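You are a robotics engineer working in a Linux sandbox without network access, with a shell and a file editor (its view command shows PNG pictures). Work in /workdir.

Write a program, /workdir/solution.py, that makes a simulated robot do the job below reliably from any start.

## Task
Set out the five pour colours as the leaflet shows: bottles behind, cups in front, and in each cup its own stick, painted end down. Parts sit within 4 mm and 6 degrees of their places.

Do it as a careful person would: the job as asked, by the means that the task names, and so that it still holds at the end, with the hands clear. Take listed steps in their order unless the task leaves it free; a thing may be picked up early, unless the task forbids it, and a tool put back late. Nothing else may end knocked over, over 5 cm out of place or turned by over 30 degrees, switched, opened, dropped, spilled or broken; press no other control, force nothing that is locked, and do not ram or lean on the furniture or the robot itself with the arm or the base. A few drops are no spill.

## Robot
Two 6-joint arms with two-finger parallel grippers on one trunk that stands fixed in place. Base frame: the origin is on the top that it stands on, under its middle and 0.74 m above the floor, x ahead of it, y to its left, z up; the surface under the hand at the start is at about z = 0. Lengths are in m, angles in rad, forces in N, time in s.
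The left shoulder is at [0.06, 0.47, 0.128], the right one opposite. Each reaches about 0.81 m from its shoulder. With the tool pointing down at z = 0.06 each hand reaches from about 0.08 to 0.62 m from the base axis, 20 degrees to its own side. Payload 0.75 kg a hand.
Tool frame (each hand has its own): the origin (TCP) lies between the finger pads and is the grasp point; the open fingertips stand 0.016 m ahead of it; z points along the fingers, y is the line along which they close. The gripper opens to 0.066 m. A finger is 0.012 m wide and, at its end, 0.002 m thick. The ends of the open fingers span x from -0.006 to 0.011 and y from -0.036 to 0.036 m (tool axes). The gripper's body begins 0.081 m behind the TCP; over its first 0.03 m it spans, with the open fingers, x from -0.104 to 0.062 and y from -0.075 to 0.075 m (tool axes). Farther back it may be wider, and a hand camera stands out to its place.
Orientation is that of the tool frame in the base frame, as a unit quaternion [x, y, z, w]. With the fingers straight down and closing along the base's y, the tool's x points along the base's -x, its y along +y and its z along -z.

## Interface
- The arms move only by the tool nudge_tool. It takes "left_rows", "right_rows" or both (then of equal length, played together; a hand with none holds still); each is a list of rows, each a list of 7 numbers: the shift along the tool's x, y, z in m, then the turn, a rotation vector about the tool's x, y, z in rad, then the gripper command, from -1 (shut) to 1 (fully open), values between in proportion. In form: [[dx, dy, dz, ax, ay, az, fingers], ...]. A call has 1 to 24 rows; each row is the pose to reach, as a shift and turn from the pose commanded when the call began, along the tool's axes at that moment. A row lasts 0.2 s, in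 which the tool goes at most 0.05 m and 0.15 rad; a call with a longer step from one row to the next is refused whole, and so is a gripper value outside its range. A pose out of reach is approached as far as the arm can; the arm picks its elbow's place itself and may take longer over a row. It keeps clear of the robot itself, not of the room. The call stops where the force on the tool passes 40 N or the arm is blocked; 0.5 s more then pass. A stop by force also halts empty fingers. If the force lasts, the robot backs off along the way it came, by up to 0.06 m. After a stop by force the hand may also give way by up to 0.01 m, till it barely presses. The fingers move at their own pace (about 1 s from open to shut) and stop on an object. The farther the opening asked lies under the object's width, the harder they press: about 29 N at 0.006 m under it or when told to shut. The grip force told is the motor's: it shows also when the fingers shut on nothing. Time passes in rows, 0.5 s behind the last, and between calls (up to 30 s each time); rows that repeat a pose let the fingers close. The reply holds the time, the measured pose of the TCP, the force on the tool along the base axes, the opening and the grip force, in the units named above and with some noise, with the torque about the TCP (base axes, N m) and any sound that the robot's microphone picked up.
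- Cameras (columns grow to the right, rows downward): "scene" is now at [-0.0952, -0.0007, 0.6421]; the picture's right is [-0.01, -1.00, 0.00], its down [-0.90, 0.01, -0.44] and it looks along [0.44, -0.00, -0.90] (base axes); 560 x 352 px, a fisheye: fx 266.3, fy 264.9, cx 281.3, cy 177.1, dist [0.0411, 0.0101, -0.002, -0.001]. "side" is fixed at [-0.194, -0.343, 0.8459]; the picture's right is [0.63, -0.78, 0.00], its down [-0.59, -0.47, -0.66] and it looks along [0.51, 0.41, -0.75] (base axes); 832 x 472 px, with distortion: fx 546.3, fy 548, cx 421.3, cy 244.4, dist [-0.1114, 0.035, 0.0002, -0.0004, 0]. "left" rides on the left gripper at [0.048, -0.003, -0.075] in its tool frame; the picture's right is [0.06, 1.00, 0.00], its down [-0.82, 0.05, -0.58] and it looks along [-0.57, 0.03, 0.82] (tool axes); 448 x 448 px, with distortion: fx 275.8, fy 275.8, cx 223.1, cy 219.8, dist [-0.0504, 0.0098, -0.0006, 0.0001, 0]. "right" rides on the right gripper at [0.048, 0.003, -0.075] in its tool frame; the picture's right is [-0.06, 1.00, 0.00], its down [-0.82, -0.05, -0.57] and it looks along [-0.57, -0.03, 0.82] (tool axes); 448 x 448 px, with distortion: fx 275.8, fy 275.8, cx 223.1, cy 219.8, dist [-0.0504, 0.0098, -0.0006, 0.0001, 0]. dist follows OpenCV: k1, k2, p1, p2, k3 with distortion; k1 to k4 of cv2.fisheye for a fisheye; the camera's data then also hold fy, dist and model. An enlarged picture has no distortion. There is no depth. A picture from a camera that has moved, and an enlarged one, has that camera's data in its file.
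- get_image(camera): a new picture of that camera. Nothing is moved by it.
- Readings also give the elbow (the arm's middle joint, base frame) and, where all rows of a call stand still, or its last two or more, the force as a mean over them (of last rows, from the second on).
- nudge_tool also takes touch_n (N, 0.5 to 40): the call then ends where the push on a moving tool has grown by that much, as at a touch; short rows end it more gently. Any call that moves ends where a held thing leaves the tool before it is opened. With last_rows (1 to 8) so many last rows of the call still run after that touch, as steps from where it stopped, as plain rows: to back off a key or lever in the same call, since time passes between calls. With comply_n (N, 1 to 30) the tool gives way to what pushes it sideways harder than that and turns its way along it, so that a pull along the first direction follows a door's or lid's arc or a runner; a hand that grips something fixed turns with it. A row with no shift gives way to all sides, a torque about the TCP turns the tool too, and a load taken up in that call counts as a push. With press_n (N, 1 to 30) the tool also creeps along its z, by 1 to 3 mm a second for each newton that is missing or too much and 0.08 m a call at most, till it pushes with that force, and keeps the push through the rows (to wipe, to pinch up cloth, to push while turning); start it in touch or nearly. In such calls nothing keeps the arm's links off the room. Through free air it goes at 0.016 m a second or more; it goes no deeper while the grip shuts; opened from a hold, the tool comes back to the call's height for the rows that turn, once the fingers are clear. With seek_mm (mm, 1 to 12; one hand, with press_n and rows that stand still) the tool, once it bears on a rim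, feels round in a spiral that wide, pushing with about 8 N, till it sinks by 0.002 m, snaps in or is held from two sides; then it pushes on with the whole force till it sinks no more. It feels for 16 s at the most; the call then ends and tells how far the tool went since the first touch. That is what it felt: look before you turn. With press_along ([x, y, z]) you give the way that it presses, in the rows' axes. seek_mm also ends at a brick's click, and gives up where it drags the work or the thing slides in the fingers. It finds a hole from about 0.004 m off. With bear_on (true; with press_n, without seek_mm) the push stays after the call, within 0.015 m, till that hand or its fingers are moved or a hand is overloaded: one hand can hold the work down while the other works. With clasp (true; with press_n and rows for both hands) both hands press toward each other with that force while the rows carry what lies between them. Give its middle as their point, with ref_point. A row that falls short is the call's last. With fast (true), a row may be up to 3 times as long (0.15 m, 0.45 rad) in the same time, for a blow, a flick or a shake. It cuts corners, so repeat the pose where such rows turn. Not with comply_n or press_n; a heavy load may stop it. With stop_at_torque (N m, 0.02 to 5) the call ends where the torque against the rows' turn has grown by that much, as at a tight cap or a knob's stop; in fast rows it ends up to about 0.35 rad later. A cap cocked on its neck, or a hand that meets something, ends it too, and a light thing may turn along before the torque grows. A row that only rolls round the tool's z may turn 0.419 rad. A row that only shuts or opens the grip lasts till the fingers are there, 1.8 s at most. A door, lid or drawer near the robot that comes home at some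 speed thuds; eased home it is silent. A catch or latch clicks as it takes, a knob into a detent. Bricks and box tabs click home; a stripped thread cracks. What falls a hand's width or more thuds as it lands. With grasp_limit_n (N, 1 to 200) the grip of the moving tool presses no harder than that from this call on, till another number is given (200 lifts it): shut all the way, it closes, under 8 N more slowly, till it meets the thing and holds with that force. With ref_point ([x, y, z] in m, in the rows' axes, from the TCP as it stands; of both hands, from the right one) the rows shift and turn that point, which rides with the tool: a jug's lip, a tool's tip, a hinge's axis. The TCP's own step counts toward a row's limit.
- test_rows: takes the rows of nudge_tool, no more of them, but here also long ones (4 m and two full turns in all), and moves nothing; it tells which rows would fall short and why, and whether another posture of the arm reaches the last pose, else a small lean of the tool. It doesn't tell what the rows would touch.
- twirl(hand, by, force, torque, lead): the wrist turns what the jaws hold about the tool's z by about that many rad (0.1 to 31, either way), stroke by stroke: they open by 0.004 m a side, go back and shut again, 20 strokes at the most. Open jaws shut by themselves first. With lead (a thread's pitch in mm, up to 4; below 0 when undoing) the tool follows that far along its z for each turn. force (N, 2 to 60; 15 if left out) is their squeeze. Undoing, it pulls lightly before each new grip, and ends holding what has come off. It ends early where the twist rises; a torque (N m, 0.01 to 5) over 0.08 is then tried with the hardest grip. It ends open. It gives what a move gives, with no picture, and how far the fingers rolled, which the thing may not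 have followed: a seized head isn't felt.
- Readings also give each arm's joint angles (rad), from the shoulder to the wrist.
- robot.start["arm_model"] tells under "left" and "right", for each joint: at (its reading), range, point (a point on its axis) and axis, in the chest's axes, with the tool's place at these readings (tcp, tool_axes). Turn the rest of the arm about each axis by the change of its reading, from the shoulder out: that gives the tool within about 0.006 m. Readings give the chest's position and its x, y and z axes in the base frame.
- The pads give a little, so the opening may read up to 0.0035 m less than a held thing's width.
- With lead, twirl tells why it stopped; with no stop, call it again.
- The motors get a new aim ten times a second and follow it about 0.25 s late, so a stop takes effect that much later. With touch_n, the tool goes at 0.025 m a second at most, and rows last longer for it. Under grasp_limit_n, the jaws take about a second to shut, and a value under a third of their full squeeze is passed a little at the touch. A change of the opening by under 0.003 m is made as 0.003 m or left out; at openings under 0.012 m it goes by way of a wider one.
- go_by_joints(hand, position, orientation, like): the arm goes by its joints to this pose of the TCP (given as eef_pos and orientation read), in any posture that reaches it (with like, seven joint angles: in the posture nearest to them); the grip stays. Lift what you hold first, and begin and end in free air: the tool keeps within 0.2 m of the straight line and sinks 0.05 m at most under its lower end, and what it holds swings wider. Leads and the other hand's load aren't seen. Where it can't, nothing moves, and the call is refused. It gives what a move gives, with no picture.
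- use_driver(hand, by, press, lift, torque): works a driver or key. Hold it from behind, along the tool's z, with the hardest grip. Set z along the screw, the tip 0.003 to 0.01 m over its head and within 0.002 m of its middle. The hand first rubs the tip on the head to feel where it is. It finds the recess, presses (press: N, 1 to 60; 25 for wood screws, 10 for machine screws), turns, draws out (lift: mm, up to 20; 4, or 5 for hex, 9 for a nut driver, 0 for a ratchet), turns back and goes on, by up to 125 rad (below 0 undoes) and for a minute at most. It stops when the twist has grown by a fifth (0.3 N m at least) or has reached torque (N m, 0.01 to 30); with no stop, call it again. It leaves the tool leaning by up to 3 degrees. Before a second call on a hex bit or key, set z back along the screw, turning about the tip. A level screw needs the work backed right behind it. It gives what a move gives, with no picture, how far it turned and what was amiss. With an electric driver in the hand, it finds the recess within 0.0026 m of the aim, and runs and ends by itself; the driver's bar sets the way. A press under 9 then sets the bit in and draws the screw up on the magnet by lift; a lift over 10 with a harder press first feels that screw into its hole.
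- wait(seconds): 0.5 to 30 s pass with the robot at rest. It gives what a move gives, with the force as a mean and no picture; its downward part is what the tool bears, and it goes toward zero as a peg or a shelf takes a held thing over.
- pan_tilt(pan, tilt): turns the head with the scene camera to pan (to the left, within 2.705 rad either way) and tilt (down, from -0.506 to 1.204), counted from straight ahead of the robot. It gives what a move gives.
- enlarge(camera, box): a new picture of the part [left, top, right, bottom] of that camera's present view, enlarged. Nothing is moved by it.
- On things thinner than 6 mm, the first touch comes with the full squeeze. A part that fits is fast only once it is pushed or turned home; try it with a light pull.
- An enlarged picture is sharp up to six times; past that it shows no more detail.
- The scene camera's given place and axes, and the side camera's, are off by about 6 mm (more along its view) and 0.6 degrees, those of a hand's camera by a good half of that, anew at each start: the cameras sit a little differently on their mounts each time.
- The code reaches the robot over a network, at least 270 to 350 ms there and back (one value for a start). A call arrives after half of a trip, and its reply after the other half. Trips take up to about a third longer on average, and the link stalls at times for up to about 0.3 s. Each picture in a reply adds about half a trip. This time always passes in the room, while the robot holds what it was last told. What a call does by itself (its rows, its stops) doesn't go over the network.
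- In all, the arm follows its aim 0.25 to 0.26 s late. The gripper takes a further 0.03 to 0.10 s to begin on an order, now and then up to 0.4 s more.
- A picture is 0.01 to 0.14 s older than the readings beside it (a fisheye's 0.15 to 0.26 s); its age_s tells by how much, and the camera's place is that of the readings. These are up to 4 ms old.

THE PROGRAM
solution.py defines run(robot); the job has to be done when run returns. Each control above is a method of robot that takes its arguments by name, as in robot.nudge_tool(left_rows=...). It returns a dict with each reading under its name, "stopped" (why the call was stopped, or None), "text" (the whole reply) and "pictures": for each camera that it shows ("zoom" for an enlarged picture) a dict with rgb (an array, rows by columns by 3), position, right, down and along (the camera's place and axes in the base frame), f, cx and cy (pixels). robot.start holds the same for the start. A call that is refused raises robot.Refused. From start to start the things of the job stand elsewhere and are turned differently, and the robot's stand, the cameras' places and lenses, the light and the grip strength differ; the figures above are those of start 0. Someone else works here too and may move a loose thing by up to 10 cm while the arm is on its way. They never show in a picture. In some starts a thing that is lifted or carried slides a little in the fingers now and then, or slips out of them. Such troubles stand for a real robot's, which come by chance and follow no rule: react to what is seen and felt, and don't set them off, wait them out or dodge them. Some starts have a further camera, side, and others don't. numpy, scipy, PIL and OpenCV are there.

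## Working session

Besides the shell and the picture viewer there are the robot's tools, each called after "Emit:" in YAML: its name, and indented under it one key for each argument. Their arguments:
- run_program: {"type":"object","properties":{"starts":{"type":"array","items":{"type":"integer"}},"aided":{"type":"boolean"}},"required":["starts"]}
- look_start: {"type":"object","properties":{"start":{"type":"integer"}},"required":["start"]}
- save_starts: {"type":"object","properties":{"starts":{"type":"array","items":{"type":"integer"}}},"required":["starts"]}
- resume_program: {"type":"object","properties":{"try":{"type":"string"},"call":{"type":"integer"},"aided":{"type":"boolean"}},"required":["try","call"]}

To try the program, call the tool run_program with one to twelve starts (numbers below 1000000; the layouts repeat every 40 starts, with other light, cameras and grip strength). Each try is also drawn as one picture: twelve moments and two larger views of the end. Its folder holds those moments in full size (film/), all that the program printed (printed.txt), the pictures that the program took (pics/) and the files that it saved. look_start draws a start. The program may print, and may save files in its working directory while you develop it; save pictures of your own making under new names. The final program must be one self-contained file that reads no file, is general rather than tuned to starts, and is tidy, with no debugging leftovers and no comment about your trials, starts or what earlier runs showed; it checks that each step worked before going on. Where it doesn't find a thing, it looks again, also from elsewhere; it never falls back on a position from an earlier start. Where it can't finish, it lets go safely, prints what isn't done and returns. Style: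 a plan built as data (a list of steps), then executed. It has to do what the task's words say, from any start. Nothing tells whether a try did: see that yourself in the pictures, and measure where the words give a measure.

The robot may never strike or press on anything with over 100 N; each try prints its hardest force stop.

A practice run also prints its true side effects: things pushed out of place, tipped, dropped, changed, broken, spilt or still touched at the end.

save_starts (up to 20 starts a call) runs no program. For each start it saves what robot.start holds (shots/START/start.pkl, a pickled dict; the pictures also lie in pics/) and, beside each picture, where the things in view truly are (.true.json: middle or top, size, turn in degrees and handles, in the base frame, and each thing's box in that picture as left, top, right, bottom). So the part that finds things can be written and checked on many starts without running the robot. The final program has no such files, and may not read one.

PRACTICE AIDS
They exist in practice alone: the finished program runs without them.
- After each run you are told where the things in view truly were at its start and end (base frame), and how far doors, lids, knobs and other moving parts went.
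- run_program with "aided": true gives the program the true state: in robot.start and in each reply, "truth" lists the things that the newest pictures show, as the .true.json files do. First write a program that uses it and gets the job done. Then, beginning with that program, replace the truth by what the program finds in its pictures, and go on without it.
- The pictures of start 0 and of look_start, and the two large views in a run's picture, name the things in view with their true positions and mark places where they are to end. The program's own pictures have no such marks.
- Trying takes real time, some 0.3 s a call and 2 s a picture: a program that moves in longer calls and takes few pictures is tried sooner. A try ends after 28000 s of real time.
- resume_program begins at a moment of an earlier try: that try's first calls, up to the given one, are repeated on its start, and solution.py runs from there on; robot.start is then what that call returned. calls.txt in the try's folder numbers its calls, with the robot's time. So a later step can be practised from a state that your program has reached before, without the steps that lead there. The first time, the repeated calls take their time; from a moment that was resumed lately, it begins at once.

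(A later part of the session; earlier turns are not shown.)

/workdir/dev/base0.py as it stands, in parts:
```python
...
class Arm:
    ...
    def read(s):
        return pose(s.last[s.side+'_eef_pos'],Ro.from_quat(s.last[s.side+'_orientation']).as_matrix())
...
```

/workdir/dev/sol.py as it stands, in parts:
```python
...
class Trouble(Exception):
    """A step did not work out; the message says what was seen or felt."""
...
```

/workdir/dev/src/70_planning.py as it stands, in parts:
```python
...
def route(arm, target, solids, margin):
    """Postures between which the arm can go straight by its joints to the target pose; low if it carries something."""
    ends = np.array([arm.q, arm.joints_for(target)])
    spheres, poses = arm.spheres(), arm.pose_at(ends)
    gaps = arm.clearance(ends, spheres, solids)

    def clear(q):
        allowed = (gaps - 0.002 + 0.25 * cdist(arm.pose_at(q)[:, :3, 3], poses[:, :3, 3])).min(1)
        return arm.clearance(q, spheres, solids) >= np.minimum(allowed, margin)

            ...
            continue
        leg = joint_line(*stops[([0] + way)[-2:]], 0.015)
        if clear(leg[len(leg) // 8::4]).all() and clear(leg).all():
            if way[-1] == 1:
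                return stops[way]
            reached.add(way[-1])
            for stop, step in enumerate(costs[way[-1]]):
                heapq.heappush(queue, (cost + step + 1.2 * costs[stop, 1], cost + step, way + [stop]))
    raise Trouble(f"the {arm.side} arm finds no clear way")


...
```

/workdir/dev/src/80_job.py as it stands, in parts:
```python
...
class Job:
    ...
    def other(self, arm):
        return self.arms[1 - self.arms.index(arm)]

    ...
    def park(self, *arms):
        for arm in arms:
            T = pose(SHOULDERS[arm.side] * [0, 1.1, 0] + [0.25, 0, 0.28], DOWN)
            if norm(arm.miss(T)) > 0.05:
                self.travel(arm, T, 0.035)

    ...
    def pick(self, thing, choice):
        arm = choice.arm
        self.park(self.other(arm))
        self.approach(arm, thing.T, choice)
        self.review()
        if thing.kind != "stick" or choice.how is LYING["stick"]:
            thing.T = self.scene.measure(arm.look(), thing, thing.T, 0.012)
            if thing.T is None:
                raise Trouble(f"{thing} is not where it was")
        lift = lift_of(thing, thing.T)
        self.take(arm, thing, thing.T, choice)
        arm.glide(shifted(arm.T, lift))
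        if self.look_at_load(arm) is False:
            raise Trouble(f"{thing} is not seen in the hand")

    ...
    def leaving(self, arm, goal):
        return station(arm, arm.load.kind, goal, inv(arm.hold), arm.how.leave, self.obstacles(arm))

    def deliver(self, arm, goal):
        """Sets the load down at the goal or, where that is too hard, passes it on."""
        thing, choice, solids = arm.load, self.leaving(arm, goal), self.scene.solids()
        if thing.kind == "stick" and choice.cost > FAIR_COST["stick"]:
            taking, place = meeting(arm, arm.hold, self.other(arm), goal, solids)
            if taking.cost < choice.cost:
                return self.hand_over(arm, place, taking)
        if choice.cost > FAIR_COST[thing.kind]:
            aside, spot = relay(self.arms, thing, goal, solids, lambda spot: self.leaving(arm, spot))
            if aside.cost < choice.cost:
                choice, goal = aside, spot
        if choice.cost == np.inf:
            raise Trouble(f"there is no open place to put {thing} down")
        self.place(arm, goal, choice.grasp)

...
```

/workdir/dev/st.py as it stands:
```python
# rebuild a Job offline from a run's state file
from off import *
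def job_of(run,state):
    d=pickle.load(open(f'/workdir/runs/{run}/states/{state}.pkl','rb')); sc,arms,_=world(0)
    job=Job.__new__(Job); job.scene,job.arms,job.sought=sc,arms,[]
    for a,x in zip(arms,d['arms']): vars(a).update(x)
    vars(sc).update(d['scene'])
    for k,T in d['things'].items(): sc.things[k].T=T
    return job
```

```bash
cd /workdir/dev; python3 - <<'E'
p='src/70_planning.py'; s=open(p).read()
s=s.replace('''    raise Trouble(f"the {arm.side} arm finds no clear way")
''','''    if margin < 0.015:
        raise Trouble(f"the {arm.side} arm finds no clear way")
    return route(arm, target, solids, 0.62 * margin)
''')
s=s.replace('''    """Postures between which the arm can go straight by its joints to the target pose; low if it carries something."""''','''    """Postures between which the arm can go straight by its joints to the target pose, keeping that margin if it can."""''')
open(p,'w').write(s)
p='src/80_job.py'; s=open(p).read()
s=s.replace('''        thing, choice, solids = arm.load, self.leaving(arm, goal), self.scene.solids()
''','''        self.park(self.other(arm))
        thing, choice, solids = arm.load, self.leaving(arm, goal), self.scene.solids()
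''')
open(p,'w').write(s)
E
sed -i '/^Sighting.__reduce__/d' dbg.py
echo "bottle cup stick" > chaos.txt; python3 build.py dbg chaos; cp -r src src_022
```

```text
(no output)
```

Emit:
run_program:
  starts: [30,31,32,33,34,35,36,37]
  aided: true

```text
start 30: the program ran to its end; ended at 2054 s after 989 calls; force stops 0; side effects: none; picture: runs/023_start30/film.png
truly, at the start (base frame, m): sealed copper bottle middle [0.27, -0.311, 0.052], turned 173.0 degrees; copper class cup middle [0.442, 0.347, 0.035], turned -96.0 degrees; copper tipped stick middle [0.455, -0.182, 0.063], turned -90.0 degrees; sealed teal bottle middle [0.54, -0.266, 0.052], turned 124.0 degrees; teal class cup middle [0.36, 0.495, 0.035], turned -7.0 degrees; teal tipped stick middle [0.455, -0.062, 0.063], turned -90.0 degrees; sealed violet bottle middle [0.332, -0.241, 0.052], turned -101.0 degrees; violet class cup middle [0.459, 0.166, 0.035], turned 42.0 degrees; violet tipped stick middle [0.455, -0.222, 0.063], turned -90.0 degrees; sealed berry bottle middle [0.268, -0.208, 0.052], turned -77.0 degrees; berry class cup middle [0.26, 0.338, 0.035], turned 105.0 degrees; berry tipped stick middle [0.455, -0.098, 0.063], turned -90.0 degrees; sealed gold bottle middle [0.37, -0.353, 0.052], turned -98.0 degrees; gold class cup middle [0.165, 0.313, 0.035], turned -158.0 degrees; gold tipped stick middle [0.455, -0.142, 0.063], turned -90.0 degrees; kitchen roll middle [0.72, 0.6, 0.115], turned -70.0 degrees
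truly, at the end (base frame, m): sealed copper bottle middle [0.333, 0.21, 0.064], turned 173.0 degrees; copper class cup middle [0.261, 0.209, 0.047], turned -111.0 degrees; copper tipped stick middle [0.386, -0.102, 0.007], turned 101.0 degrees; sealed teal bottle middle [0.332, 0.129, 0.064], turned -134.0 degrees; teal class cup middle [0.261, 0.128, 0.047], turned -66.0 degrees; teal tipped stick middle [0.259, 0.143, 0.067], turned 4.0 degrees; sealed violet bottle middle [0.333, 0.051, 0.064], turned -171.0 degrees; violet class cup middle [0.261, 0.049, 0.047], turned 23.0 degrees; violet tipped stick middle [0.262, 0.063, 0.067], turned 1.0 degrees; sealed berry bottle middle [0.333, -0.029, 0.064], turned -67.0 degrees; berry class cup middle [0.261, -0.032, 0.047], turned 86.0 degrees; berry tipped stick middle [0.261, -0.019, 0.066], turned 2.0 degrees; sealed gold bottle middle [0.333, -0.109, 0.064], turned -59.0 degrees; gold class cup middle [0.261, -0.111, 0.047], turned -158.0 degrees; gold tipped stick middle [0.261, -0.096, 0.067], turned -180.0 degrees
teal bottle: the right arm stopped: the held thing left the tool (induced)
copper cup: the left arm stopped: the held thing left the tool (induced)
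copper stick: the right arm stopped: the held thing left the tool (induced)
copper stick: the copper stick is not where it was
copper stick: the copper stick is not where it was
Not done: the copper stick is not in its place.
calls 986 real 1564

start 31: the program ran to its end; ended at 3574 s after 1783 calls; force stops 3, the hardest at 48 N; side effects: none; picture: runs/023_start31/film.png
truly, at the start (base frame, m): sealed copper bottle middle [0.206, -0.297, 0.052], turned -138.0 degrees; copper class cup middle [0.455, 0.369, 0.035], turned -87.0 degrees; copper tipped stick middle [0.455, -0.133, 0.063], turned -90.0 degrees; sealed teal bottle middle [0.562, -0.181, 0.052], turned -127.0 degrees; teal class cup middle [0.398, 0.531, 0.035], turned 5.0 degrees; teal tipped stick middle [0.455, -0.013, 0.063], turned -90.0 degrees; sealed violet bottle middle [0.4, -0.16, 0.052], turned -105.0 degrees; violet class cup middle [0.429, 0.182, 0.035], turned -61.0 degrees; violet tipped stick middle [0.455, -0.173, 0.063], turned -90.0 degrees; sealed berry bottle middle [0.204, -0.156, 0.052], turned -57.0 degrees; berry class cup middle [0.346, 0.373, 0.035], turned -157.0 degrees; berry tipped stick middle [0.455, -0.048, 0.063], turned -90.0 degrees; sealed gold bottle middle [0.361, -0.261, 0.052], turned -46.0 degrees; gold class cup middle [0.222, 0.503, 0.035], turned 174.0 degrees; gold tipped stick middle [0.455, -0.093, 0.063], turned -90.0 degrees; colours leaflet middle [0.655, 0.264, 0.133], turned -107.0 degrees
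truly, at the end (base frame, m): sealed copper bottle middle [0.333, 0.259, 0.064], turned -148.0 degrees; copper class cup middle [0.261, 0.259, 0.047], turned -38.0 degrees; copper tipped stick middle [0.401, 0.003, 0.007], turned -160.0 degrees; sealed teal bottle middle [0.332, 0.179, 0.064], turned 37.0 degrees; teal class cup middle [0.258, 0.18, 0.047], turned 4.0 degrees; teal tipped stick middle [0.257, 0.195, 0.067], turned -176.0 degrees; sealed violet bottle middle [0.333, 0.101, 0.064], turned -85.0 degrees; violet class cup middle [0.261, 0.099, 0.047], turned 39.0 degrees; violet tipped stick middle [0.458, -0.166, 0.063], turned -90.0 degrees; sealed berry bottle middle [0.332, 0.021, 0.064], turned -57.0 degrees; berry class cup middle [0.26, 0.02, 0.047], turned 172.0 degrees; berry tipped stick middle [0.259, 0.035, 0.068], turned -174.0 degrees; sealed gold bottle middle [0.333, -0.06, 0.064], turned -29.0 degrees; gold class cup middle [0.261, -0.06, 0.047], turned -41.0 degrees; gold tipped stick middle [0.274, -0.032, 0.032], turned 134.0 degrees
teal bottle: the right arm stopped: the held thing left the tool (induced)
teal cup: the violet stick is not where it was
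teal cup: the violet stick is not where it was
teal cup: the left arm stopped: the held thing left the tool (induced)
copper stick: the right arm stopped: the held thing left the tool (induced)
copper stick: the copper stick is not where it was
copper stick: the copper stick is not seen in the hand
copper stick: the copper stick is not where it was
gold stick: the gold stick is not where it was
berry stick: the right arm stopped: stopped in row 9 (right hand): the force on the tool passed its limit at 42 N (the readings are from after the stop); the commanded pose is now the measured one
berry stick: the right arm stopped: stopped in row 8 (right hand): the force on the tool passed its limit at 44 N (the readings are from after the stop); the commanded pose is now the measured one
berry stick: the right arm stopped: stopped in row 8 (right hand): the force on the tool passed its limit at 48 N (the readings are from after the stop); the commanded pose is now the measured one
violet stick: the violet stick is not where it was
copper stick: the copper stick is not where it was
copper stick: the violet stick is not where it was
copper stick: the copper stick is not where it was
gold stick: the gold stick is not where it was
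violet stick: the violet stick is not where it was
copper stick: the copper stick is not where it was
copper stick: the copper stick is not where it was
copper stick: the copper stick is not where it was
gold stick: the gold stick is not where it was
violet stick: the violet stick is not where it was
copper stick: the copper stick is not where it was
copper stick: the copper stick is not where it was
copper stick: the copper stick is not where it was
gold stick: the gold stick is not where it was
Not done: the violet stick is not in its place.
Not done: the copper stick is not in its place.
Not done: the gold stick is not in its place.
calls 1780 real 2569

start 32: the program ran to its end; ended at 1875 s after 892 calls; force stops 0; side effects: none; picture: runs/023_start32/film.png
truly, at the start (base frame, m): sealed copper bottle middle [0.201, -0.245, 0.052], turned -69.0 degrees; copper class cup middle [0.434, 0.436, 0.035], turned -93.0 degrees; copper tipped stick middle [0.455, -0.083, 0.063], turned -90.0 degrees; sealed teal bottle middle [0.547, -0.106, 0.052], turned -68.0 degrees; teal class cup middle [0.428, 0.516, 0.035], turned 0.0 degrees; teal tipped stick middle [0.455, 0.037, 0.063], turned -90.0 degrees; sealed violet bottle middle [0.369, -0.134, 0.052], turned -94.0 degrees; violet class cup middle [0.417, 0.319, 0.035], turned 56.0 degrees; violet tipped stick middle [0.455, -0.123, 0.063], turned -90.0 degrees; sealed berry bottle middle [0.283, -0.169, 0.052], turned -127.0 degrees; berry class cup middle [0.267, 0.428, 0.035], turned 120.0 degrees; berry tipped stick middle [0.455, 0.002, 0.063], turned -90.0 degrees; sealed gold bottle middle [0.461, -0.193, 0.052], turned 112.0 degrees; gold class cup middle [0.229, 0.528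, 0.035], turned -16.0 degrees; gold tipped stick middle [0.455, -0.043, 0.063], turned -90.0 degrees; kitchen roll middle [0.72, 0.7, 0.115], turned -70.0 degrees
truly, at the end (base frame, m): sealed copper bottle middle [0.333, 0.31, 0.064], turned -30.0 degrees; copper class cup middle [0.261, 0.31, 0.047], turned -143.0 degrees; copper tipped stick middle [0.261, 0.325, 0.067], turned -1.0 degrees; sealed teal bottle middle [0.333, 0.23, 0.064], turned 11.0 degrees; teal class cup middle [0.261, 0.229, 0.047], turned -130.0 degrees; teal tipped stick middle [0.262, 0.244, 0.068], turned 2.0 degrees; sealed violet bottle middle [0.333, 0.149, 0.064], turned -43.0 degrees; violet class cup middle [0.26, 0.148, 0.047], turned 126.0 degrees; violet tipped stick middle [0.363, -0.182, 0.001], turned -5.0 degrees; sealed berry bottle middle [0.333, 0.071, 0.064], turned -127.0 degrees; berry class cup middle [0.26, 0.068, 0.047], turned 45.0 degrees; berry tipped stick middle [0.258, 0.083, 0.067], turned 4.0 degrees; sealed gold bottle middle [0.333, -0.01, 0.064], turned 111.0 degrees; gold class cup middle [0.261, -0.01, 0.047], turned -65.0 degrees; gold tipped stick middle [0.261, 0.004, 0.067], turned 1.0 degrees
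copper bottle: the right arm stopped: the held thing left the tool (induced)
berry cup: the left arm stopped: the held thing left the tool (induced)
violet stick: the right arm stopped: the held thing left the tool (induced)
Not done: the violet stick is not in its place.
calls 889 real 1463

start 33: the program ran to its end; ended at 2779 s after 1424 calls; force stops 0; side effects: none; picture: runs/023_start33/film.png
truly, at the start (base frame, m): sealed copper bottle middle [0.272, -0.248, 0.052], turned 122.0 degrees; copper class cup middle [0.41, 0.411, 0.035], turned -59.0 degrees; copper tipped stick middle [0.455, -0.132, 0.063], turned -90.0 degrees; sealed teal bottle middle [0.438, -0.311, 0.052], turned -118.0 degrees; teal class cup middle [0.464, 0.529, 0.035], turned -65.0 degrees; teal tipped stick middle [0.455, -0.012, 0.063], turned -90.0 degrees; sealed violet bottle middle [0.399, -0.211, 0.052], turned -69.0 degrees; violet class cup middle [0.507, 0.191, 0.035], turned 64.0 degrees; violet tipped stick middle [0.455, -0.172, 0.063], turned -90.0 degrees; sealed berry bottle middle [0.226, -0.17, 0.052], turned 25.0 degrees; berry class cup middle [0.227, 0.387, 0.035], turned 133.0 degrees; berry tipped stick middle [0.455, -0.048, 0.063], turned -90.0 degrees; sealed gold bottle middle [0.387, -0.138, 0.052], turned 5.0 degrees; gold class cup middle [0.261, 0.506, 0.035], turned -163.0 degrees; gold tipped stick middle [0.455, -0.092, 0.063], turned -90.0 degrees; kitchen roll middle [0.72, 0.65, 0.115], turned -70.0 degrees
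truly, at the end (base frame, m): sealed copper bottle middle [0.333, 0.259, 0.064], turned 122.0 degrees; copper class cup middle [0.261, 0.259, 0.047], turned -109.0 degrees; copper tipped stick middle [0.261, 0.274, 0.068], turned 2.0 degrees; sealed teal bottle middle [0.332, 0.18, 0.064], turned -169.0 degrees; teal class cup middle [0.26, 0.179, 0.047], turned -135.0 degrees; teal tipped stick middle [0.388, 0.039, 0.009], turned 70.0 degrees; sealed violet bottle middle [0.332, 0.1, 0.064], turned -7.0 degrees; violet class cup middle [0.258, 0.101, 0.047], turned -125.0 degrees; violet tipped stick middle [0.257, 0.116, 0.068], turned -175.0 degrees; sealed berry bottle middle [0.332, 0.021, 0.064], turned 6.0 degrees; berry class cup middle [0.261, 0.02, 0.047], turned 136.0 degrees; berry tipped stick middle [0.259, 0.034, 0.067], turned 4.0 degrees; sealed gold bottle middle [0.333, -0.06, 0.064], turned 3.0 degrees; gold class cup middle [0.261, -0.061, 0.047], turned 137.0 degrees; gold tipped stick middle [0.262, -0.048, 0.066], turned 180.0 degrees
gold bottle: the right arm stopped: the held thing left the tool (induced)
gold bottle: the gold bottle is not where it was
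gold bottle: the gold bottle is not where it was
gold bottle: the gold bottle is not where it was
copper bottle: the left arm has not got to where it was sent
copper bottle: the left arm has not got to where it was sent
copper bottle: the left arm has not got to where it was sent
copper bottle: the left arm has not got to where it was sent
copper bottle: the left arm has not got to where it was sent
gold cup: the left arm has not got to where it was sent
gold cup: the left arm has not got to where it was sent
gold cup: the left arm has not got to where it was sent
gold cup: the left arm has not got to where it was sent
gold cup: the left arm has not got to where it was sent
violet cup: the left arm stopped: the held thing left the tool (induced)
teal stick: the left arm stopped: the held thing left the tool (induced)
Not done: the teal stick is not in its place.
calls 1421 real 2151

start 34: the program ran to its end; ended at 2237 s after 1063 calls; force stops 0; side effects: none; picture: runs/023_start34/film.png
truly, at the start (base frame, m): sealed copper bottle middle [0.196, -0.241, 0.052], turned 166.0 degrees; copper class cup middle [0.38, 0.312, 0.035], turned -98.0 degrees; copper tipped stick middle [0.455, -0.182, 0.063], turned -90.0 degrees; sealed teal bottle middle [0.552, -0.282, 0.052], turned -110.0 degrees; teal class cup middle [0.497, 0.427, 0.035], turned 49.0 degrees; teal tipped stick middle [0.455, -0.062, 0.063], turned -90.0 degrees; sealed violet bottle middle [0.333, -0.221, 0.052], turned -159.0 degrees; violet class cup middle [0.426, 0.197, 0.035], turned 127.0 degrees; violet tipped stick middle [0.455, -0.222, 0.063], turned -90.0 degrees; sealed berry bottle middle [0.265, -0.239, 0.052], turned -66.0 degrees; berry class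 cup middle [0.189, 0.306, 0.035], turned 124.0 degrees; berry tipped stick middle [0.455, -0.098, 0.063], turned -90.0 degrees; sealed gold bottle middle [0.401, -0.335, 0.052], turned -92.0 degrees; gold class cup middle [0.377, 0.465, 0.035], turned -153.0 degrees; gold tipped stick middle [0.455, -0.142, 0.063], turned -90.0 degrees; kitchen roll middle [0.72, 0.6, 0.115], turned -70.0 degrees
truly, at the end (base frame, m): sealed copper bottle middle [0.333, 0.209, 0.064], turned 76.0 degrees; copper class cup middle [0.261, 0.209, 0.047], turned -120.0 degrees; copper tipped stick middle [0.262, 0.225, 0.068], turned 177.0 degrees; sealed teal bottle middle [0.332, 0.129, 0.064], turned 142.0 degrees; teal class cup middle [0.261, 0.129, 0.047], turned 8.0 degrees; teal tipped stick middle [0.26, 0.144, 0.068], turned 4.0 degrees; sealed violet bottle middle [0.333, 0.051, 0.064], turned 112.0 degrees; violet class cup middle [0.261, 0.049, 0.047], turned 118.0 degrees; violet tipped stick middle [0.461, -0.299, 0.001], turned 13.0 degrees; sealed berry bottle middle [0.332, -0.031, 0.064], turned -38.0 degrees; berry class cup middle [0.261, -0.031, 0.047], turned 123.0 degrees; berry tipped stick middle [0.262, -0.016, 0.068], turned -179.0 degrees; sealed gold bottle middle [0.333, -0.11, 0.064], turned -65.0 degrees; gold class cup middle [0.259, -0.108, 0.047], turned -133.0 degrees; gold tipped stick middle [0.258, -0.093, 0.068], turned -176.0 degrees
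teal bottle: the right arm is at the end of its reach
gold bottle: the gold bottle is not where it was
gold bottle: the right arm stopped: the held thing left the tool (induced)
gold cup: the left arm stopped: the held thing left the tool (induced)
gold cup: the gold cup is not where it was
violet stick: the right arm stopped: the held thing left the tool (induced)
violet stick: the violet stick is not where it was
Not done: the violet stick is not in its place.
calls 1060 real 1736

start 35: the program ran to its end; ended at 1583 s after 752 calls; force stops 0; side effects: none; picture: runs/023_start35/film.png
truly, at the start (base frame, m): sealed copper bottle middle [0.263, -0.189, 0.052], turned -177.0 degrees; copper class cup middle [0.423, 0.448, 0.035], turned -84.0 degrees; copper tipped stick middle [0.455, -0.083, 0.063], turned -90.0 degrees; sealed teal bottle middle [0.491, -0.221, 0.052], turned -107.0 degrees; teal class cup middle [0.468, 0.546, 0.035], turned -24.0 degrees; teal tipped stick middle [0.455, 0.037, 0.063], turned -90.0 degrees; sealed violet bottle middle [0.341, -0.106, 0.052], turned 82.0 degrees; violet class cup middle [0.444, 0.251, 0.035], turned 160.0 degrees; violet tipped stick middle [0.455, -0.123, 0.063], turned -90.0 degrees; sealed berry bottle middle [0.256, -0.129, 0.052], turned -60.0 degrees; berry class cup middle [0.295, 0.457, 0.035], turned 108.0 degrees; berry tipped stick middle [0.455, 0.002, 0.063], turned -90.0 degrees; sealed gold bottle middle [0.386, -0.192, 0.052], turned -49.0 degrees; gold class cup middle [0.344, 0.556, 0.035], turned -141.0 degrees; gold tipped stick middle [0.455, -0.043, 0.063], turned -90.0 degrees; colours leaflet middle [0.612, 0.159, 0.133], turned -86.0 degrees
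truly, at the end (base frame, m): sealed copper bottle middle [0.333, 0.31, 0.064], turned 172.0 degrees; copper class cup middle [0.261, 0.309, 0.047], turned -133.0 degrees; copper tipped stick middle [0.259, 0.325, 0.068], turned 4.0 degrees; sealed teal bottle middle [0.333, 0.229, 0.064], turned -97.0 degrees; teal class cup middle [0.262, 0.23, 0.047], turned 160.0 degrees; teal tipped stick middle [0.261, 0.245, 0.068], turned 2.0 degrees; sealed violet bottle middle [0.332, 0.149, 0.064], turned 81.0 degrees; violet class cup middle [0.26, 0.149, 0.047], turned 140.0 degrees; violet tipped stick middle [0.259, 0.164, 0.067], turned -177.0 degrees; sealed berry bottle middle [0.333, 0.069, 0.064], turned -51.0 degrees; berry class cup middle [0.261, 0.069, 0.047], turned 69.0 degrees; berry tipped stick middle [0.26, 0.084, 0.068], turned 2.0 degrees; sealed gold bottle middle [0.332, -0.01, 0.064], turned -38.0 degrees; gold class cup middle [0.26, -0.011, 0.047], turned 169.0 degrees; gold tipped stick middle [0.26, 0.004, 0.067], turned 2.0 degrees
violet bottle: the left arm stopped: the held thing left the tool (induced)
berry cup: the fingers shut to 0.000 m, which is not the berry cup
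berry cup: the berry cup is not where it was
teal cup: the left arm stopped: the held thing left the tool (induced)
berry stick: the left arm stopped: the held thing left the tool (induced)
berry stick: the berry stick is not where it was
berry stick: the berry stick is not seen in the hand
berry stick: the berry stick is not seen in the hand
berry stick: the berry stick is not seen in the hand
looking over: there is no open place to put the berry stick down
looking over: there is no open place to put the berry stick down
berry stick: the berry stick is not where it was
calls 749 real 1372

start 36: the program ran to its end; ended at 1862 s after 923 calls; force stops 0; side effects: none; picture: runs/023_start36/film.png
truly, at the start (base frame, m): sealed copper bottle middle [0.271, -0.221, 0.052], turned -128.0 degrees; copper class cup middle [0.454, 0.437, 0.035], turned 20.0 degrees; copper tipped stick middle [0.455, -0.083, 0.063], turned -90.0 degrees; sealed teal bottle middle [0.447, -0.234, 0.052], turned 177.0 degrees; teal class cup middle [0.379, 0.549, 0.035], turned -41.0 degrees; teal tipped stick middle [0.455, 0.037, 0.063], turned -90.0 degrees; sealed violet bottle middle [0.345, -0.107, 0.052], turned -82.0 degrees; violet class cup middle [0.452, 0.307, 0.035], turned 76.0 degrees; violet tipped stick middle [0.455, -0.123, 0.063], turned -90.0 degrees; sealed berry bottle middle [0.16, -0.099, 0.052], turned 74.0 degrees; berry class cup middle [0.228, 0.436, 0.035], turned 156.0 degrees; berry tipped stick middle [0.455, 0.002, 0.063], turned -90.0 degrees; sealed gold bottle middle [0.245, -0.147, 0.052], turned -139.0 degrees; gold class cup middle [0.216, 0.522, 0.035], turned 176.0 degrees; gold tipped stick middle [0.455, -0.043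, 0.063], turned -90.0 degrees; kitchen roll middle [0.72, 0.7, 0.115], turned -70.0 degrees
truly, at the end (base frame, m): sealed copper bottle middle [0.332, 0.31, 0.064], turned -117.0 degrees; copper class cup middle [0.261, 0.309, 0.047], turned -20.0 degrees; copper tipped stick middle [0.401, -0.132, 0.007], turned -85.0 degrees; sealed teal bottle middle [0.333, 0.23, 0.064], turned -174.0 degrees; teal class cup middle [0.261, 0.229, 0.047], turned -94.0 degrees; teal tipped stick middle [0.261, 0.245, 0.068], turned -180.0 degrees; sealed violet bottle middle [0.332, 0.15, 0.064], turned -72.0 degrees; violet class cup middle [0.26, 0.149, 0.047], turned 46.0 degrees; violet tipped stick middle [0.259, 0.165, 0.068], turned 2.0 degrees; sealed berry bottle middle [0.333, 0.07, 0.064], turned 94.0 degrees; berry class cup middle [0.261, 0.068, 0.047], turned 117.0 degrees; berry tipped stick middle [0.261, 0.084, 0.068], turned 3.0 degrees; sealed gold bottle middle [0.333, -0.009, 0.064], turned -159.0 degrees; gold class cup middle [0.261, -0.01, 0.047], turned 96.0 degrees; gold tipped stick middle [0.259, 0.004, 0.067], turned 3.0 degrees
copper bottle: the right arm stopped: the held thing left the tool (induced)
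teal cup: the left arm stopped: the held thing left the tool (induced)
teal cup: the teal cup is not where it was
copper stick: the right arm stopped: the held thing left the tool (induced)
copper stick: the copper stick is not where it was
copper stick: the copper stick is not where it was
copper stick: no hand can get at the copper stick
copper stick: the copper stick is not where it was
copper stick: no hand can get at the copper stick
copper stick: the fingers shut to 0.000 m, which is not the copper stick
copper stick: the left arm is at the end of its reach
copper stick: no hand can get at the copper stick
Not done: the copper stick is not in its place.
calls 920 real 1456

start 37: the program ran to its end; ended at 1606 s after 815 calls; force stops 0; side effects: none; picture: runs/023_start37/film.png
truly, at the start (base frame, m): sealed copper bottle middle [0.207, -0.164, 0.052], turned -134.0 degrees; copper class cup middle [0.466, 0.426, 0.035], turned 0.0 degrees; copper tipped stick middle [0.455, -0.083, 0.063], turned -90.0 degrees; sealed teal bottle middle [0.423, -0.248, 0.052], turned 140.0 degrees; teal class cup middle [0.398, 0.512, 0.035], turned 33.0 degrees; teal tipped stick middle [0.455, 0.037, 0.063], turned -90.0 degrees; sealed violet bottle middle [0.355, -0.087, 0.052], turned -79.0 degrees; violet class cup middle [0.442, 0.349, 0.035], turned 79.0 degrees; violet tipped stick middle [0.455, -0.123, 0.063], turned -90.0 degrees; sealed berry bottle middle [0.146, -0.143, 0.052], turned -102.0 degrees; berry class cup middle [0.216, 0.437, 0.035], turned 113.0 degrees; berry tipped stick middle [0.455, 0.002, 0.063], turned -90.0 degrees; sealed gold bottle middle [0.308, -0.218, 0.052], turned 135.0 degrees; gold class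 cup middle [0.198, 0.568, 0.035], turned -161.0 degrees; gold tipped stick middle [0.455, -0.043, 0.063], turned -90.0 degrees; kitchen roll middle [0.72, 0.7, 0.115], turned -70.0 degrees
truly, at the end (base frame, m): sealed copper bottle middle [0.333, 0.309, 0.064], turned -114.0 degrees; copper class cup middle [0.262, 0.309, 0.047], turned -62.0 degrees; copper tipped stick middle [0.261, 0.324, 0.068], turned 3.0 degrees; sealed teal bottle middle [0.333, 0.231, 0.064], turned 150.0 degrees; teal class cup middle [0.26, 0.228, 0.047], turned -26.0 degrees; teal tipped stick middle [0.26, 0.243, 0.068], turned 0.0 degrees; sealed violet bottle middle [0.332, 0.149, 0.064], turned -68.0 degrees; violet class cup middle [0.26, 0.148, 0.047], turned -11.0 degrees; violet tipped stick middle [0.259, 0.164, 0.068], turned -178.0 degrees; sealed berry bottle middle [0.332, 0.069, 0.064], turned 93.0 degrees; berry class cup middle [0.261, 0.069, 0.047], turned 84.0 degrees; berry tipped stick middle [0.261, 0.084, 0.068], turned 2.0 degrees; sealed gold bottle middle [0.332, -0.009, 0.064], turned 144.0 degrees; gold class cup middle [0.261, -0.012, 0.047], turned 139.0 degrees; gold tipped stick middle [0.262, 0.001, 0.065], turned 0.0 degrees
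berry bottle: the right arm stopped: the held thing left the tool (induced)
copper cup: the left arm stopped: the held thing left the tool (induced)
gold stick: the left arm stopped: the held thing left the tool (induced)
gold stick: the gold stick is not where it was
gold stick: the gold stick is not where it was
gold stick: the gold stick is not where it was
gold stick: the gold stick is not where it was
gold stick: the gold stick is not where it was
calls 812 real 1321
```

```bash
cd /workdir/runs; cat > ../dev/lg.sh <<'E'
#!/bin/bash
# lg.sh RUN pattern [n] : condensed log from the first match on
grep -v "   fit \|learn \|settle " /workdir/runs/$1/log.txt | grep -A${3:-40} -m1 "$2" | cut -c1-${4:-190}
E
chmod +x ../dev/lg.sh; for r in 30 32 33; do echo == $r; grep -v "   fit \|learn \|settle \|glide\|travel" 023_start$r/log.txt | grep -A400 "CHAOS ('stick" | grep -v "hold \|fingers\|PLACE\|HANDOVER" | cut -c1-200 | head -32; done
```

```text
== 30
446/946s CHAOS ('stick', 'copper') at [ 402.6 -170.5  127.4]
446/949s REPLY nudge_tool STOPPED the held thing left the tool (induced) ["right joints allow a turn about the tool's z of: [4.538, -1.396]"]
446/949s TROUBLE the right arm stopped: the held thing left the tool (induced)
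455/961s   RECOVERED ['None', 'None']
458/968s    INCUP the copper stick the copper cup [ 8.8 10.5  4.9] err [-134.5  302.2   60.9] tilt 29.4/90 101.0
460/970s   LOCATE [('the copper stick', (array([272.5, 210.6,  18.2]), 'err [-134.5  302.2   60.9] tilt 29.4/90'))]
461/970s  PICK left the copper stick tilt 15 cost 1.9 [272.5 210.6  18.2] err [-134.5  302.2   60.9] tilt 29.4/90
483/1019s    INCUP the copper stick None [14.2  7.5  4.9] err [-133.8  302.2   60.1] tilt 31.0/90 101.0
484/1019s  PICK left the copper stick tilt -0 cost 1.9 [277.8 207.5  18.2] err [-133.8  302.2   60.1] tilt 31.0/90
506/1067s    INCUP the copper stick None [ 8.3 17.5  4. ] err [-133.3  304.4   58.4] tilt 32.5/90 101.0
507/1067s  PICK left the copper stick tilt -0 cost 2.3 [272.  217.5  17.3] err [-133.3  304.4   58.4] tilt 32.5/90
530/1117s    INCUP the copper stick None [ 8.7 15.5  4.1] err [-131.2  302.6   59.1] tilt 31.2/90 101.0
531/1117s  PICK left the copper stick tilt -45 cost 4.2 [272.4 215.6  17.4] err [-131.2  302.6   59.1] tilt 31.2/90
539/1139s STEP Step(kind='stick', colour='gold', column=4) real 920
539/1139s  PUT_ASIDE the copper stick
556/1185s    INCUP the copper stick the copper cup [18.8 -1.2  4.2] err [-136.   308.6   58.7] tilt 32.3/90 101.0
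558/1188s   LOCATE [('the copper stick', (array([282.5, 198.8,  17.5]), 'err [-136.   308.6   58.7] tilt 32.3/90'))]
560/1188s  PICK right the gold stick tilt 15 cost 2.4 [ 458.5 -150.6    5.4] err [ 0.3 -0.3 -0.7] tilt 2.5/3
584/1239s    INCUP the gold stick None [  3.9 -10.1   4.7] err [ 2.2 -0.1  0.4] tilt 26.3/27 -180.0
584/1239s STEP Step(kind='stick', colour='berry', column=3) real 991
586/1239s  PICK right the berry stick tilt 62 cost 3.2 [ 457.9 -110.9    5. ] err [ 0.9  0.3 -1.1] tilt 2.8/3
625/1333s    INCUP the berry stick None [  5.3 -16.1   5.1] err [-0.6  0.5  2. ] tilt 30.1/31 2.0
627/1333s    INCUP the copper stick None [18.8 -0.9  4.3] err [-136.   309.1   58.8] tilt 32.2/90 101.0
628/1333s    INCUP the teal stick None [ -1.6 -14.7   3.6] err [-0.  -1.4 -0.5] tilt 29.0/27 4.0
629/1333s    INCUP the violet stick None [  5.7 -10.5   4.9] err [0.5 1.6 2.4] tilt 26.4/28 1.0
630/1333s    INCUP the berry stick None [  5.8 -15.1   5.5] err [-0.7  0.9  2.6] tilt 29.7/31 2.0
631/1333s    INCUP the gold stick None [  3.9 -10.1   4.8] err [ 2.2 -0.2  0.4] tilt 26.3/27 -180.0
631/1333s STEP Step(kind='stick', colour='copper', column=0) real 1090
632/1333s  PICK left the copper stick tilt -0 cost 2.0 [282.4 199.1  17.6] err [-136.   309.1   58.8] tilt 32.2/90
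655/1386s    INCUP the copper stick None [ 8.1 17.6  3.9] err [-133.7  304.6   58.2] tilt 32.5/90 101.0
656/1386s  PICK left the copper stick tilt -0 cost 2.3 [271.7 217.7  17.2] err [-133.7  304.6   58.2] tilt 32.5/90
679/1437s    INCUP the copper stick None [ 8.4 16.9  4. ] err [-132.7  303.8   58.5] tilt 32.1/90 101.0
== 32
386/834s CHAOS ('stick', 'violet') at [ 386.4 -120.1  139.9]
386/840s REPLY nudge_tool STOPPED the held thing left the tool (induced) ["right joints allow a turn about the tool's z of: [5.061, -1.047]"]
386/840s TROUBLE the right arm stopped: the held thing left the tool (induced)
395/853s   RECOVERED ['None', 'None']
400/860s    INCUP the violet stick the violet cup [15.2  0.2  4. ] err [-117.9  324.8   65.3] tilt 29.9/90 -5.0
402/864s   LOCATE [('the violet stick', (array([267.1, 141.6,  16.9]), 'err [-117.9  324.8   65.3] tilt 29.9/90'))]
403/864s  PICK left the violet stick tilt -0 cost 2.7 [267.1 141.6  16.9] err [-117.9  324.8   65.3] tilt 29.9/90
425/912s    INCUP the violet stick None [15.2  1.3  4.1] err [-118.   325.6   65.4] tilt 30.0/90 -5.0
426/912s  PICK left the violet stick tilt -0 cost 2.7 [267.  142.7  17. ] err [-118.   325.6   65.4] tilt 30.0/90
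448/962s    INCUP the violet stick None [14.9 -0.7  4.7] err [-118.3  324.3   66. ] tilt 29.8/90 -5.0
449/962s  PICK left the violet stick tilt -0 cost 2.6 [266.7 140.7  17.5] err [-118.3  324.3   66. ] tilt 29.8/90
472/1013s    INCUP the violet stick None [15.1  1.5  4.1] err [-117.9  325.4   65.3] tilt 29.9/90 -5.0
473/1013s  PICK left the violet stick tilt -0 cost 2.8 [267.  142.9  16.9] err [-117.9  325.4   65.3] tilt 29.9/90
481/1034s STEP Step(kind='stick', colour='copper', column=0) real 830
481/1034s  PUT_ASIDE the violet stick
496/1063s    INCUP the violet stick the violet cup [ -0.9 -14.6   4.9] err [-108.2  344.    66.1] tilt 30.0/90 -5.0
498/1067s   LOCATE [('the violet stick', (array([250.9, 126.8,  17.7]), 'err [-108.2  344.    66.1] tilt 30.0/90'))]
500/1067s  PICK right the copper stick tilt 62 cost 3.1 [447.6 -86.1   5.9] err [-1.4  0.7 -0.2] tilt 2.4/3
539/1159s    INCUP the copper stick None [  0.6 -14.5   4.5] err [ 0.6 -0.9  0.7] tilt 29.1/27 -1.0
539/1159s STEP Step(kind='stick', colour='gold', column=4) real 943
541/1159s  PICK left the gold stick tilt -30 cost 3.3 [449.1 -46.5   5.5] err [-0.4  0.4 -0.6] tilt 2.6/3
571/1227s    INCUP the gold stick None [ 4.6 -8.7  4.7] err [1.3 1.2 1.3] tilt 25.6/27 1.0
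571/1227s STEP Step(kind='stick', colour='berry', column=3) real 1003
573/1227s  PICK left the berry stick tilt 15 cost 2.5 [446.2  -6.7   6. ] err [-2.   0.3 -0.1] tilt 2.7/3
598/1282s    INCUP the berry stick None [ 3.2 -8.9  4.7] err [-0.5  1.2  1.9] tilt 24.9/27 4.0
600/1282s    INCUP the copper stick None [  0.6 -14.4   4.4] err [ 0.6 -0.9  0.7] tilt 29.1/27 -1.0
601/1282s    INCUP the teal stick None [ 2.1 -9.7  3.9] err [-0.1  0.4  0.3] tilt 25.9/26 2.0
602/1282s    INCUP the violet stick None [15.1  0.4  4. ] err [-117.9  324.9   65.3] tilt 29.8/90 -5.0
603/1282s    INCUP the berry stick None [ 4.1 -8.2  4.3] err [0.  1.6 1.5] tilt 24.7/27 4.0
604/1282s    INCUP the gold stick None [  1.6 -11.3   4.9] err [ 0.2 -0.   1.1] tilt 26.9/27 1.0
604/1282s STEP Step(kind='stick', colour='violet', column=2) real 1064
605/1282s  PICK left the violet stick tilt -0 cost 2.7 [267.  141.8  16.9] err [-117.9  324.9   65.3] tilt 29.8/90
== 33
933/1756s CHAOS ('stick', 'teal') at [361.1  76.6 220.3]
933/1759s REPLY nudge_tool STOPPED the held thing left the tool (induced) ["left joints allow a turn about the tool's z of: [3.491, -2.618]"]
933/1759s TROUBLE the left arm stopped: the held thing left the tool (induced)
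940/1768s   RECOVERED ['None', 'None']
945/1777s    INCUP the teal stick the teal cup [15.9  4.4  3.9] err [-138.3  137.    56.7] tilt 31.1/82 70.0
947/1780s   LOCATE [('the teal stick', (array([279. , 181.7,  16.9]), 'err [-138.3  137.    56.7] tilt 31.1/82'))]
948/1780s  PICK left the teal stick tilt -0 cost 2.7 [279.  181.7  16.9] err [-138.3  137.    56.7] tilt 31.1/82
970/1829s    INCUP the teal stick None [15.3  6.2  4.1] err [-138.6  137.7   56.8] tilt 31.3/82 70.0
971/1829s  PICK left the teal stick tilt -0 cost 2.7 [278.4 183.5  17.1] err [-138.6  137.7   56.8] tilt 31.3/82
993/1878s    INCUP the teal stick None [16.   3.7  3.8] err [-138.2  136.5   56.6] tilt 31.1/82 70.0
994/1878s  PICK left the teal stick tilt -0 cost 2.7 [279.1 181.1  16.8] err [-138.2  136.5   56.6] tilt 31.1/82
1016/1928s    INCUP the teal stick None [14.2  7.9  3.9] err [-137.7  135.6   56.7] tilt 31.1/82 70.0
1017/1928s  PICK left the teal stick tilt -0 cost 2.7 [277.3 185.2  16.8] err [-137.7  135.6   56.7] tilt 31.1/82
1025/1949s STEP Step(kind='stick', colour='violet', column=2) real 1524
1025/1949s  PUT_ASIDE the teal stick
1039/1978s    INCUP the teal stick the teal cup [15.7  5.   3.9] err [-138.3  137.2   56.7] tilt 31.1/82 70.0
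1041/1981s   LOCATE [('the teal stick', (array([278.8, 182.3,  16.9]), 'err [-138.3  137.2   56.7] tilt 31.1/82'))]
1043/1981s  PICK right the violet stick tilt 62 cost 3.1 [ 452.5 -174.5    5.5] err [-0.6 -0.3 -0.5] tilt 2.5/3
1081/2071s    INCUP the violet stick None [ 0.5 -8.1  4.2] err [-0.3  0.4  1. ] tilt 24.6/26 -175.0
1081/2071s STEP Step(kind='stick', colour='copper', column=0) real 1630
1083/2071s  PICK right the copper stick tilt 62 cost 3.1 [ 452.5 -134.3    5.6] err [-1.  -0.1 -0.4] tilt 2.6/3
1119/2163s    INCUP the copper stick None [  1.3 -10.8   4. ] err [ 0.2  0.1 -0.2] tilt 26.6/26 2.0
1119/2163s STEP Step(kind='stick', colour='gold', column=4) real 1721
1121/2163s  PICK right the gold stick tilt 30 cost 2.8 [455.8 -95.3   5.2] err [ 0.2 -0.8 -0.8] tilt 2.7/3
1145/2217s    INCUP the gold stick None [  5.5 -13.9   5.7] err [1.8 1.4 0.2] tilt 28.7/31 180.0
1145/2217s STEP Step(kind='stick', colour='berry', column=3) real 1768
1147/2217s  PICK left the berry stick tilt -30 cost 2.5 [455.  -55.3   5.3] err [-0.6  0.4 -0.7] tilt 3.0/3
1172/2276s    INCUP the berry stick None [ 3.1 -9.   4.5] err [1.6 1.4 1.9] tilt 25.6/27 4.0
1174/2276s    INCUP the copper stick None [ -2.6 -16.5   4.6] err [-0.5 -1.7 -1.7] tilt 31.2/26 2.0
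1175/2276s    INCUP the teal stick None [15.9  3.6  3.9] err [-138.1  136.1   56.7] tilt 31.1/82 70.0
1176/2276s    INCUP the violet stick None [ 0.3 -8.1  4.1] err [-0.4  0.4  0.9] tilt 24.6/26 -175.0
1177/2276s    INCUP the berry stick None [ 2.2 -9.8  4.9] err [1.1 1.  2.1] tilt 26.1/27 4.0
```

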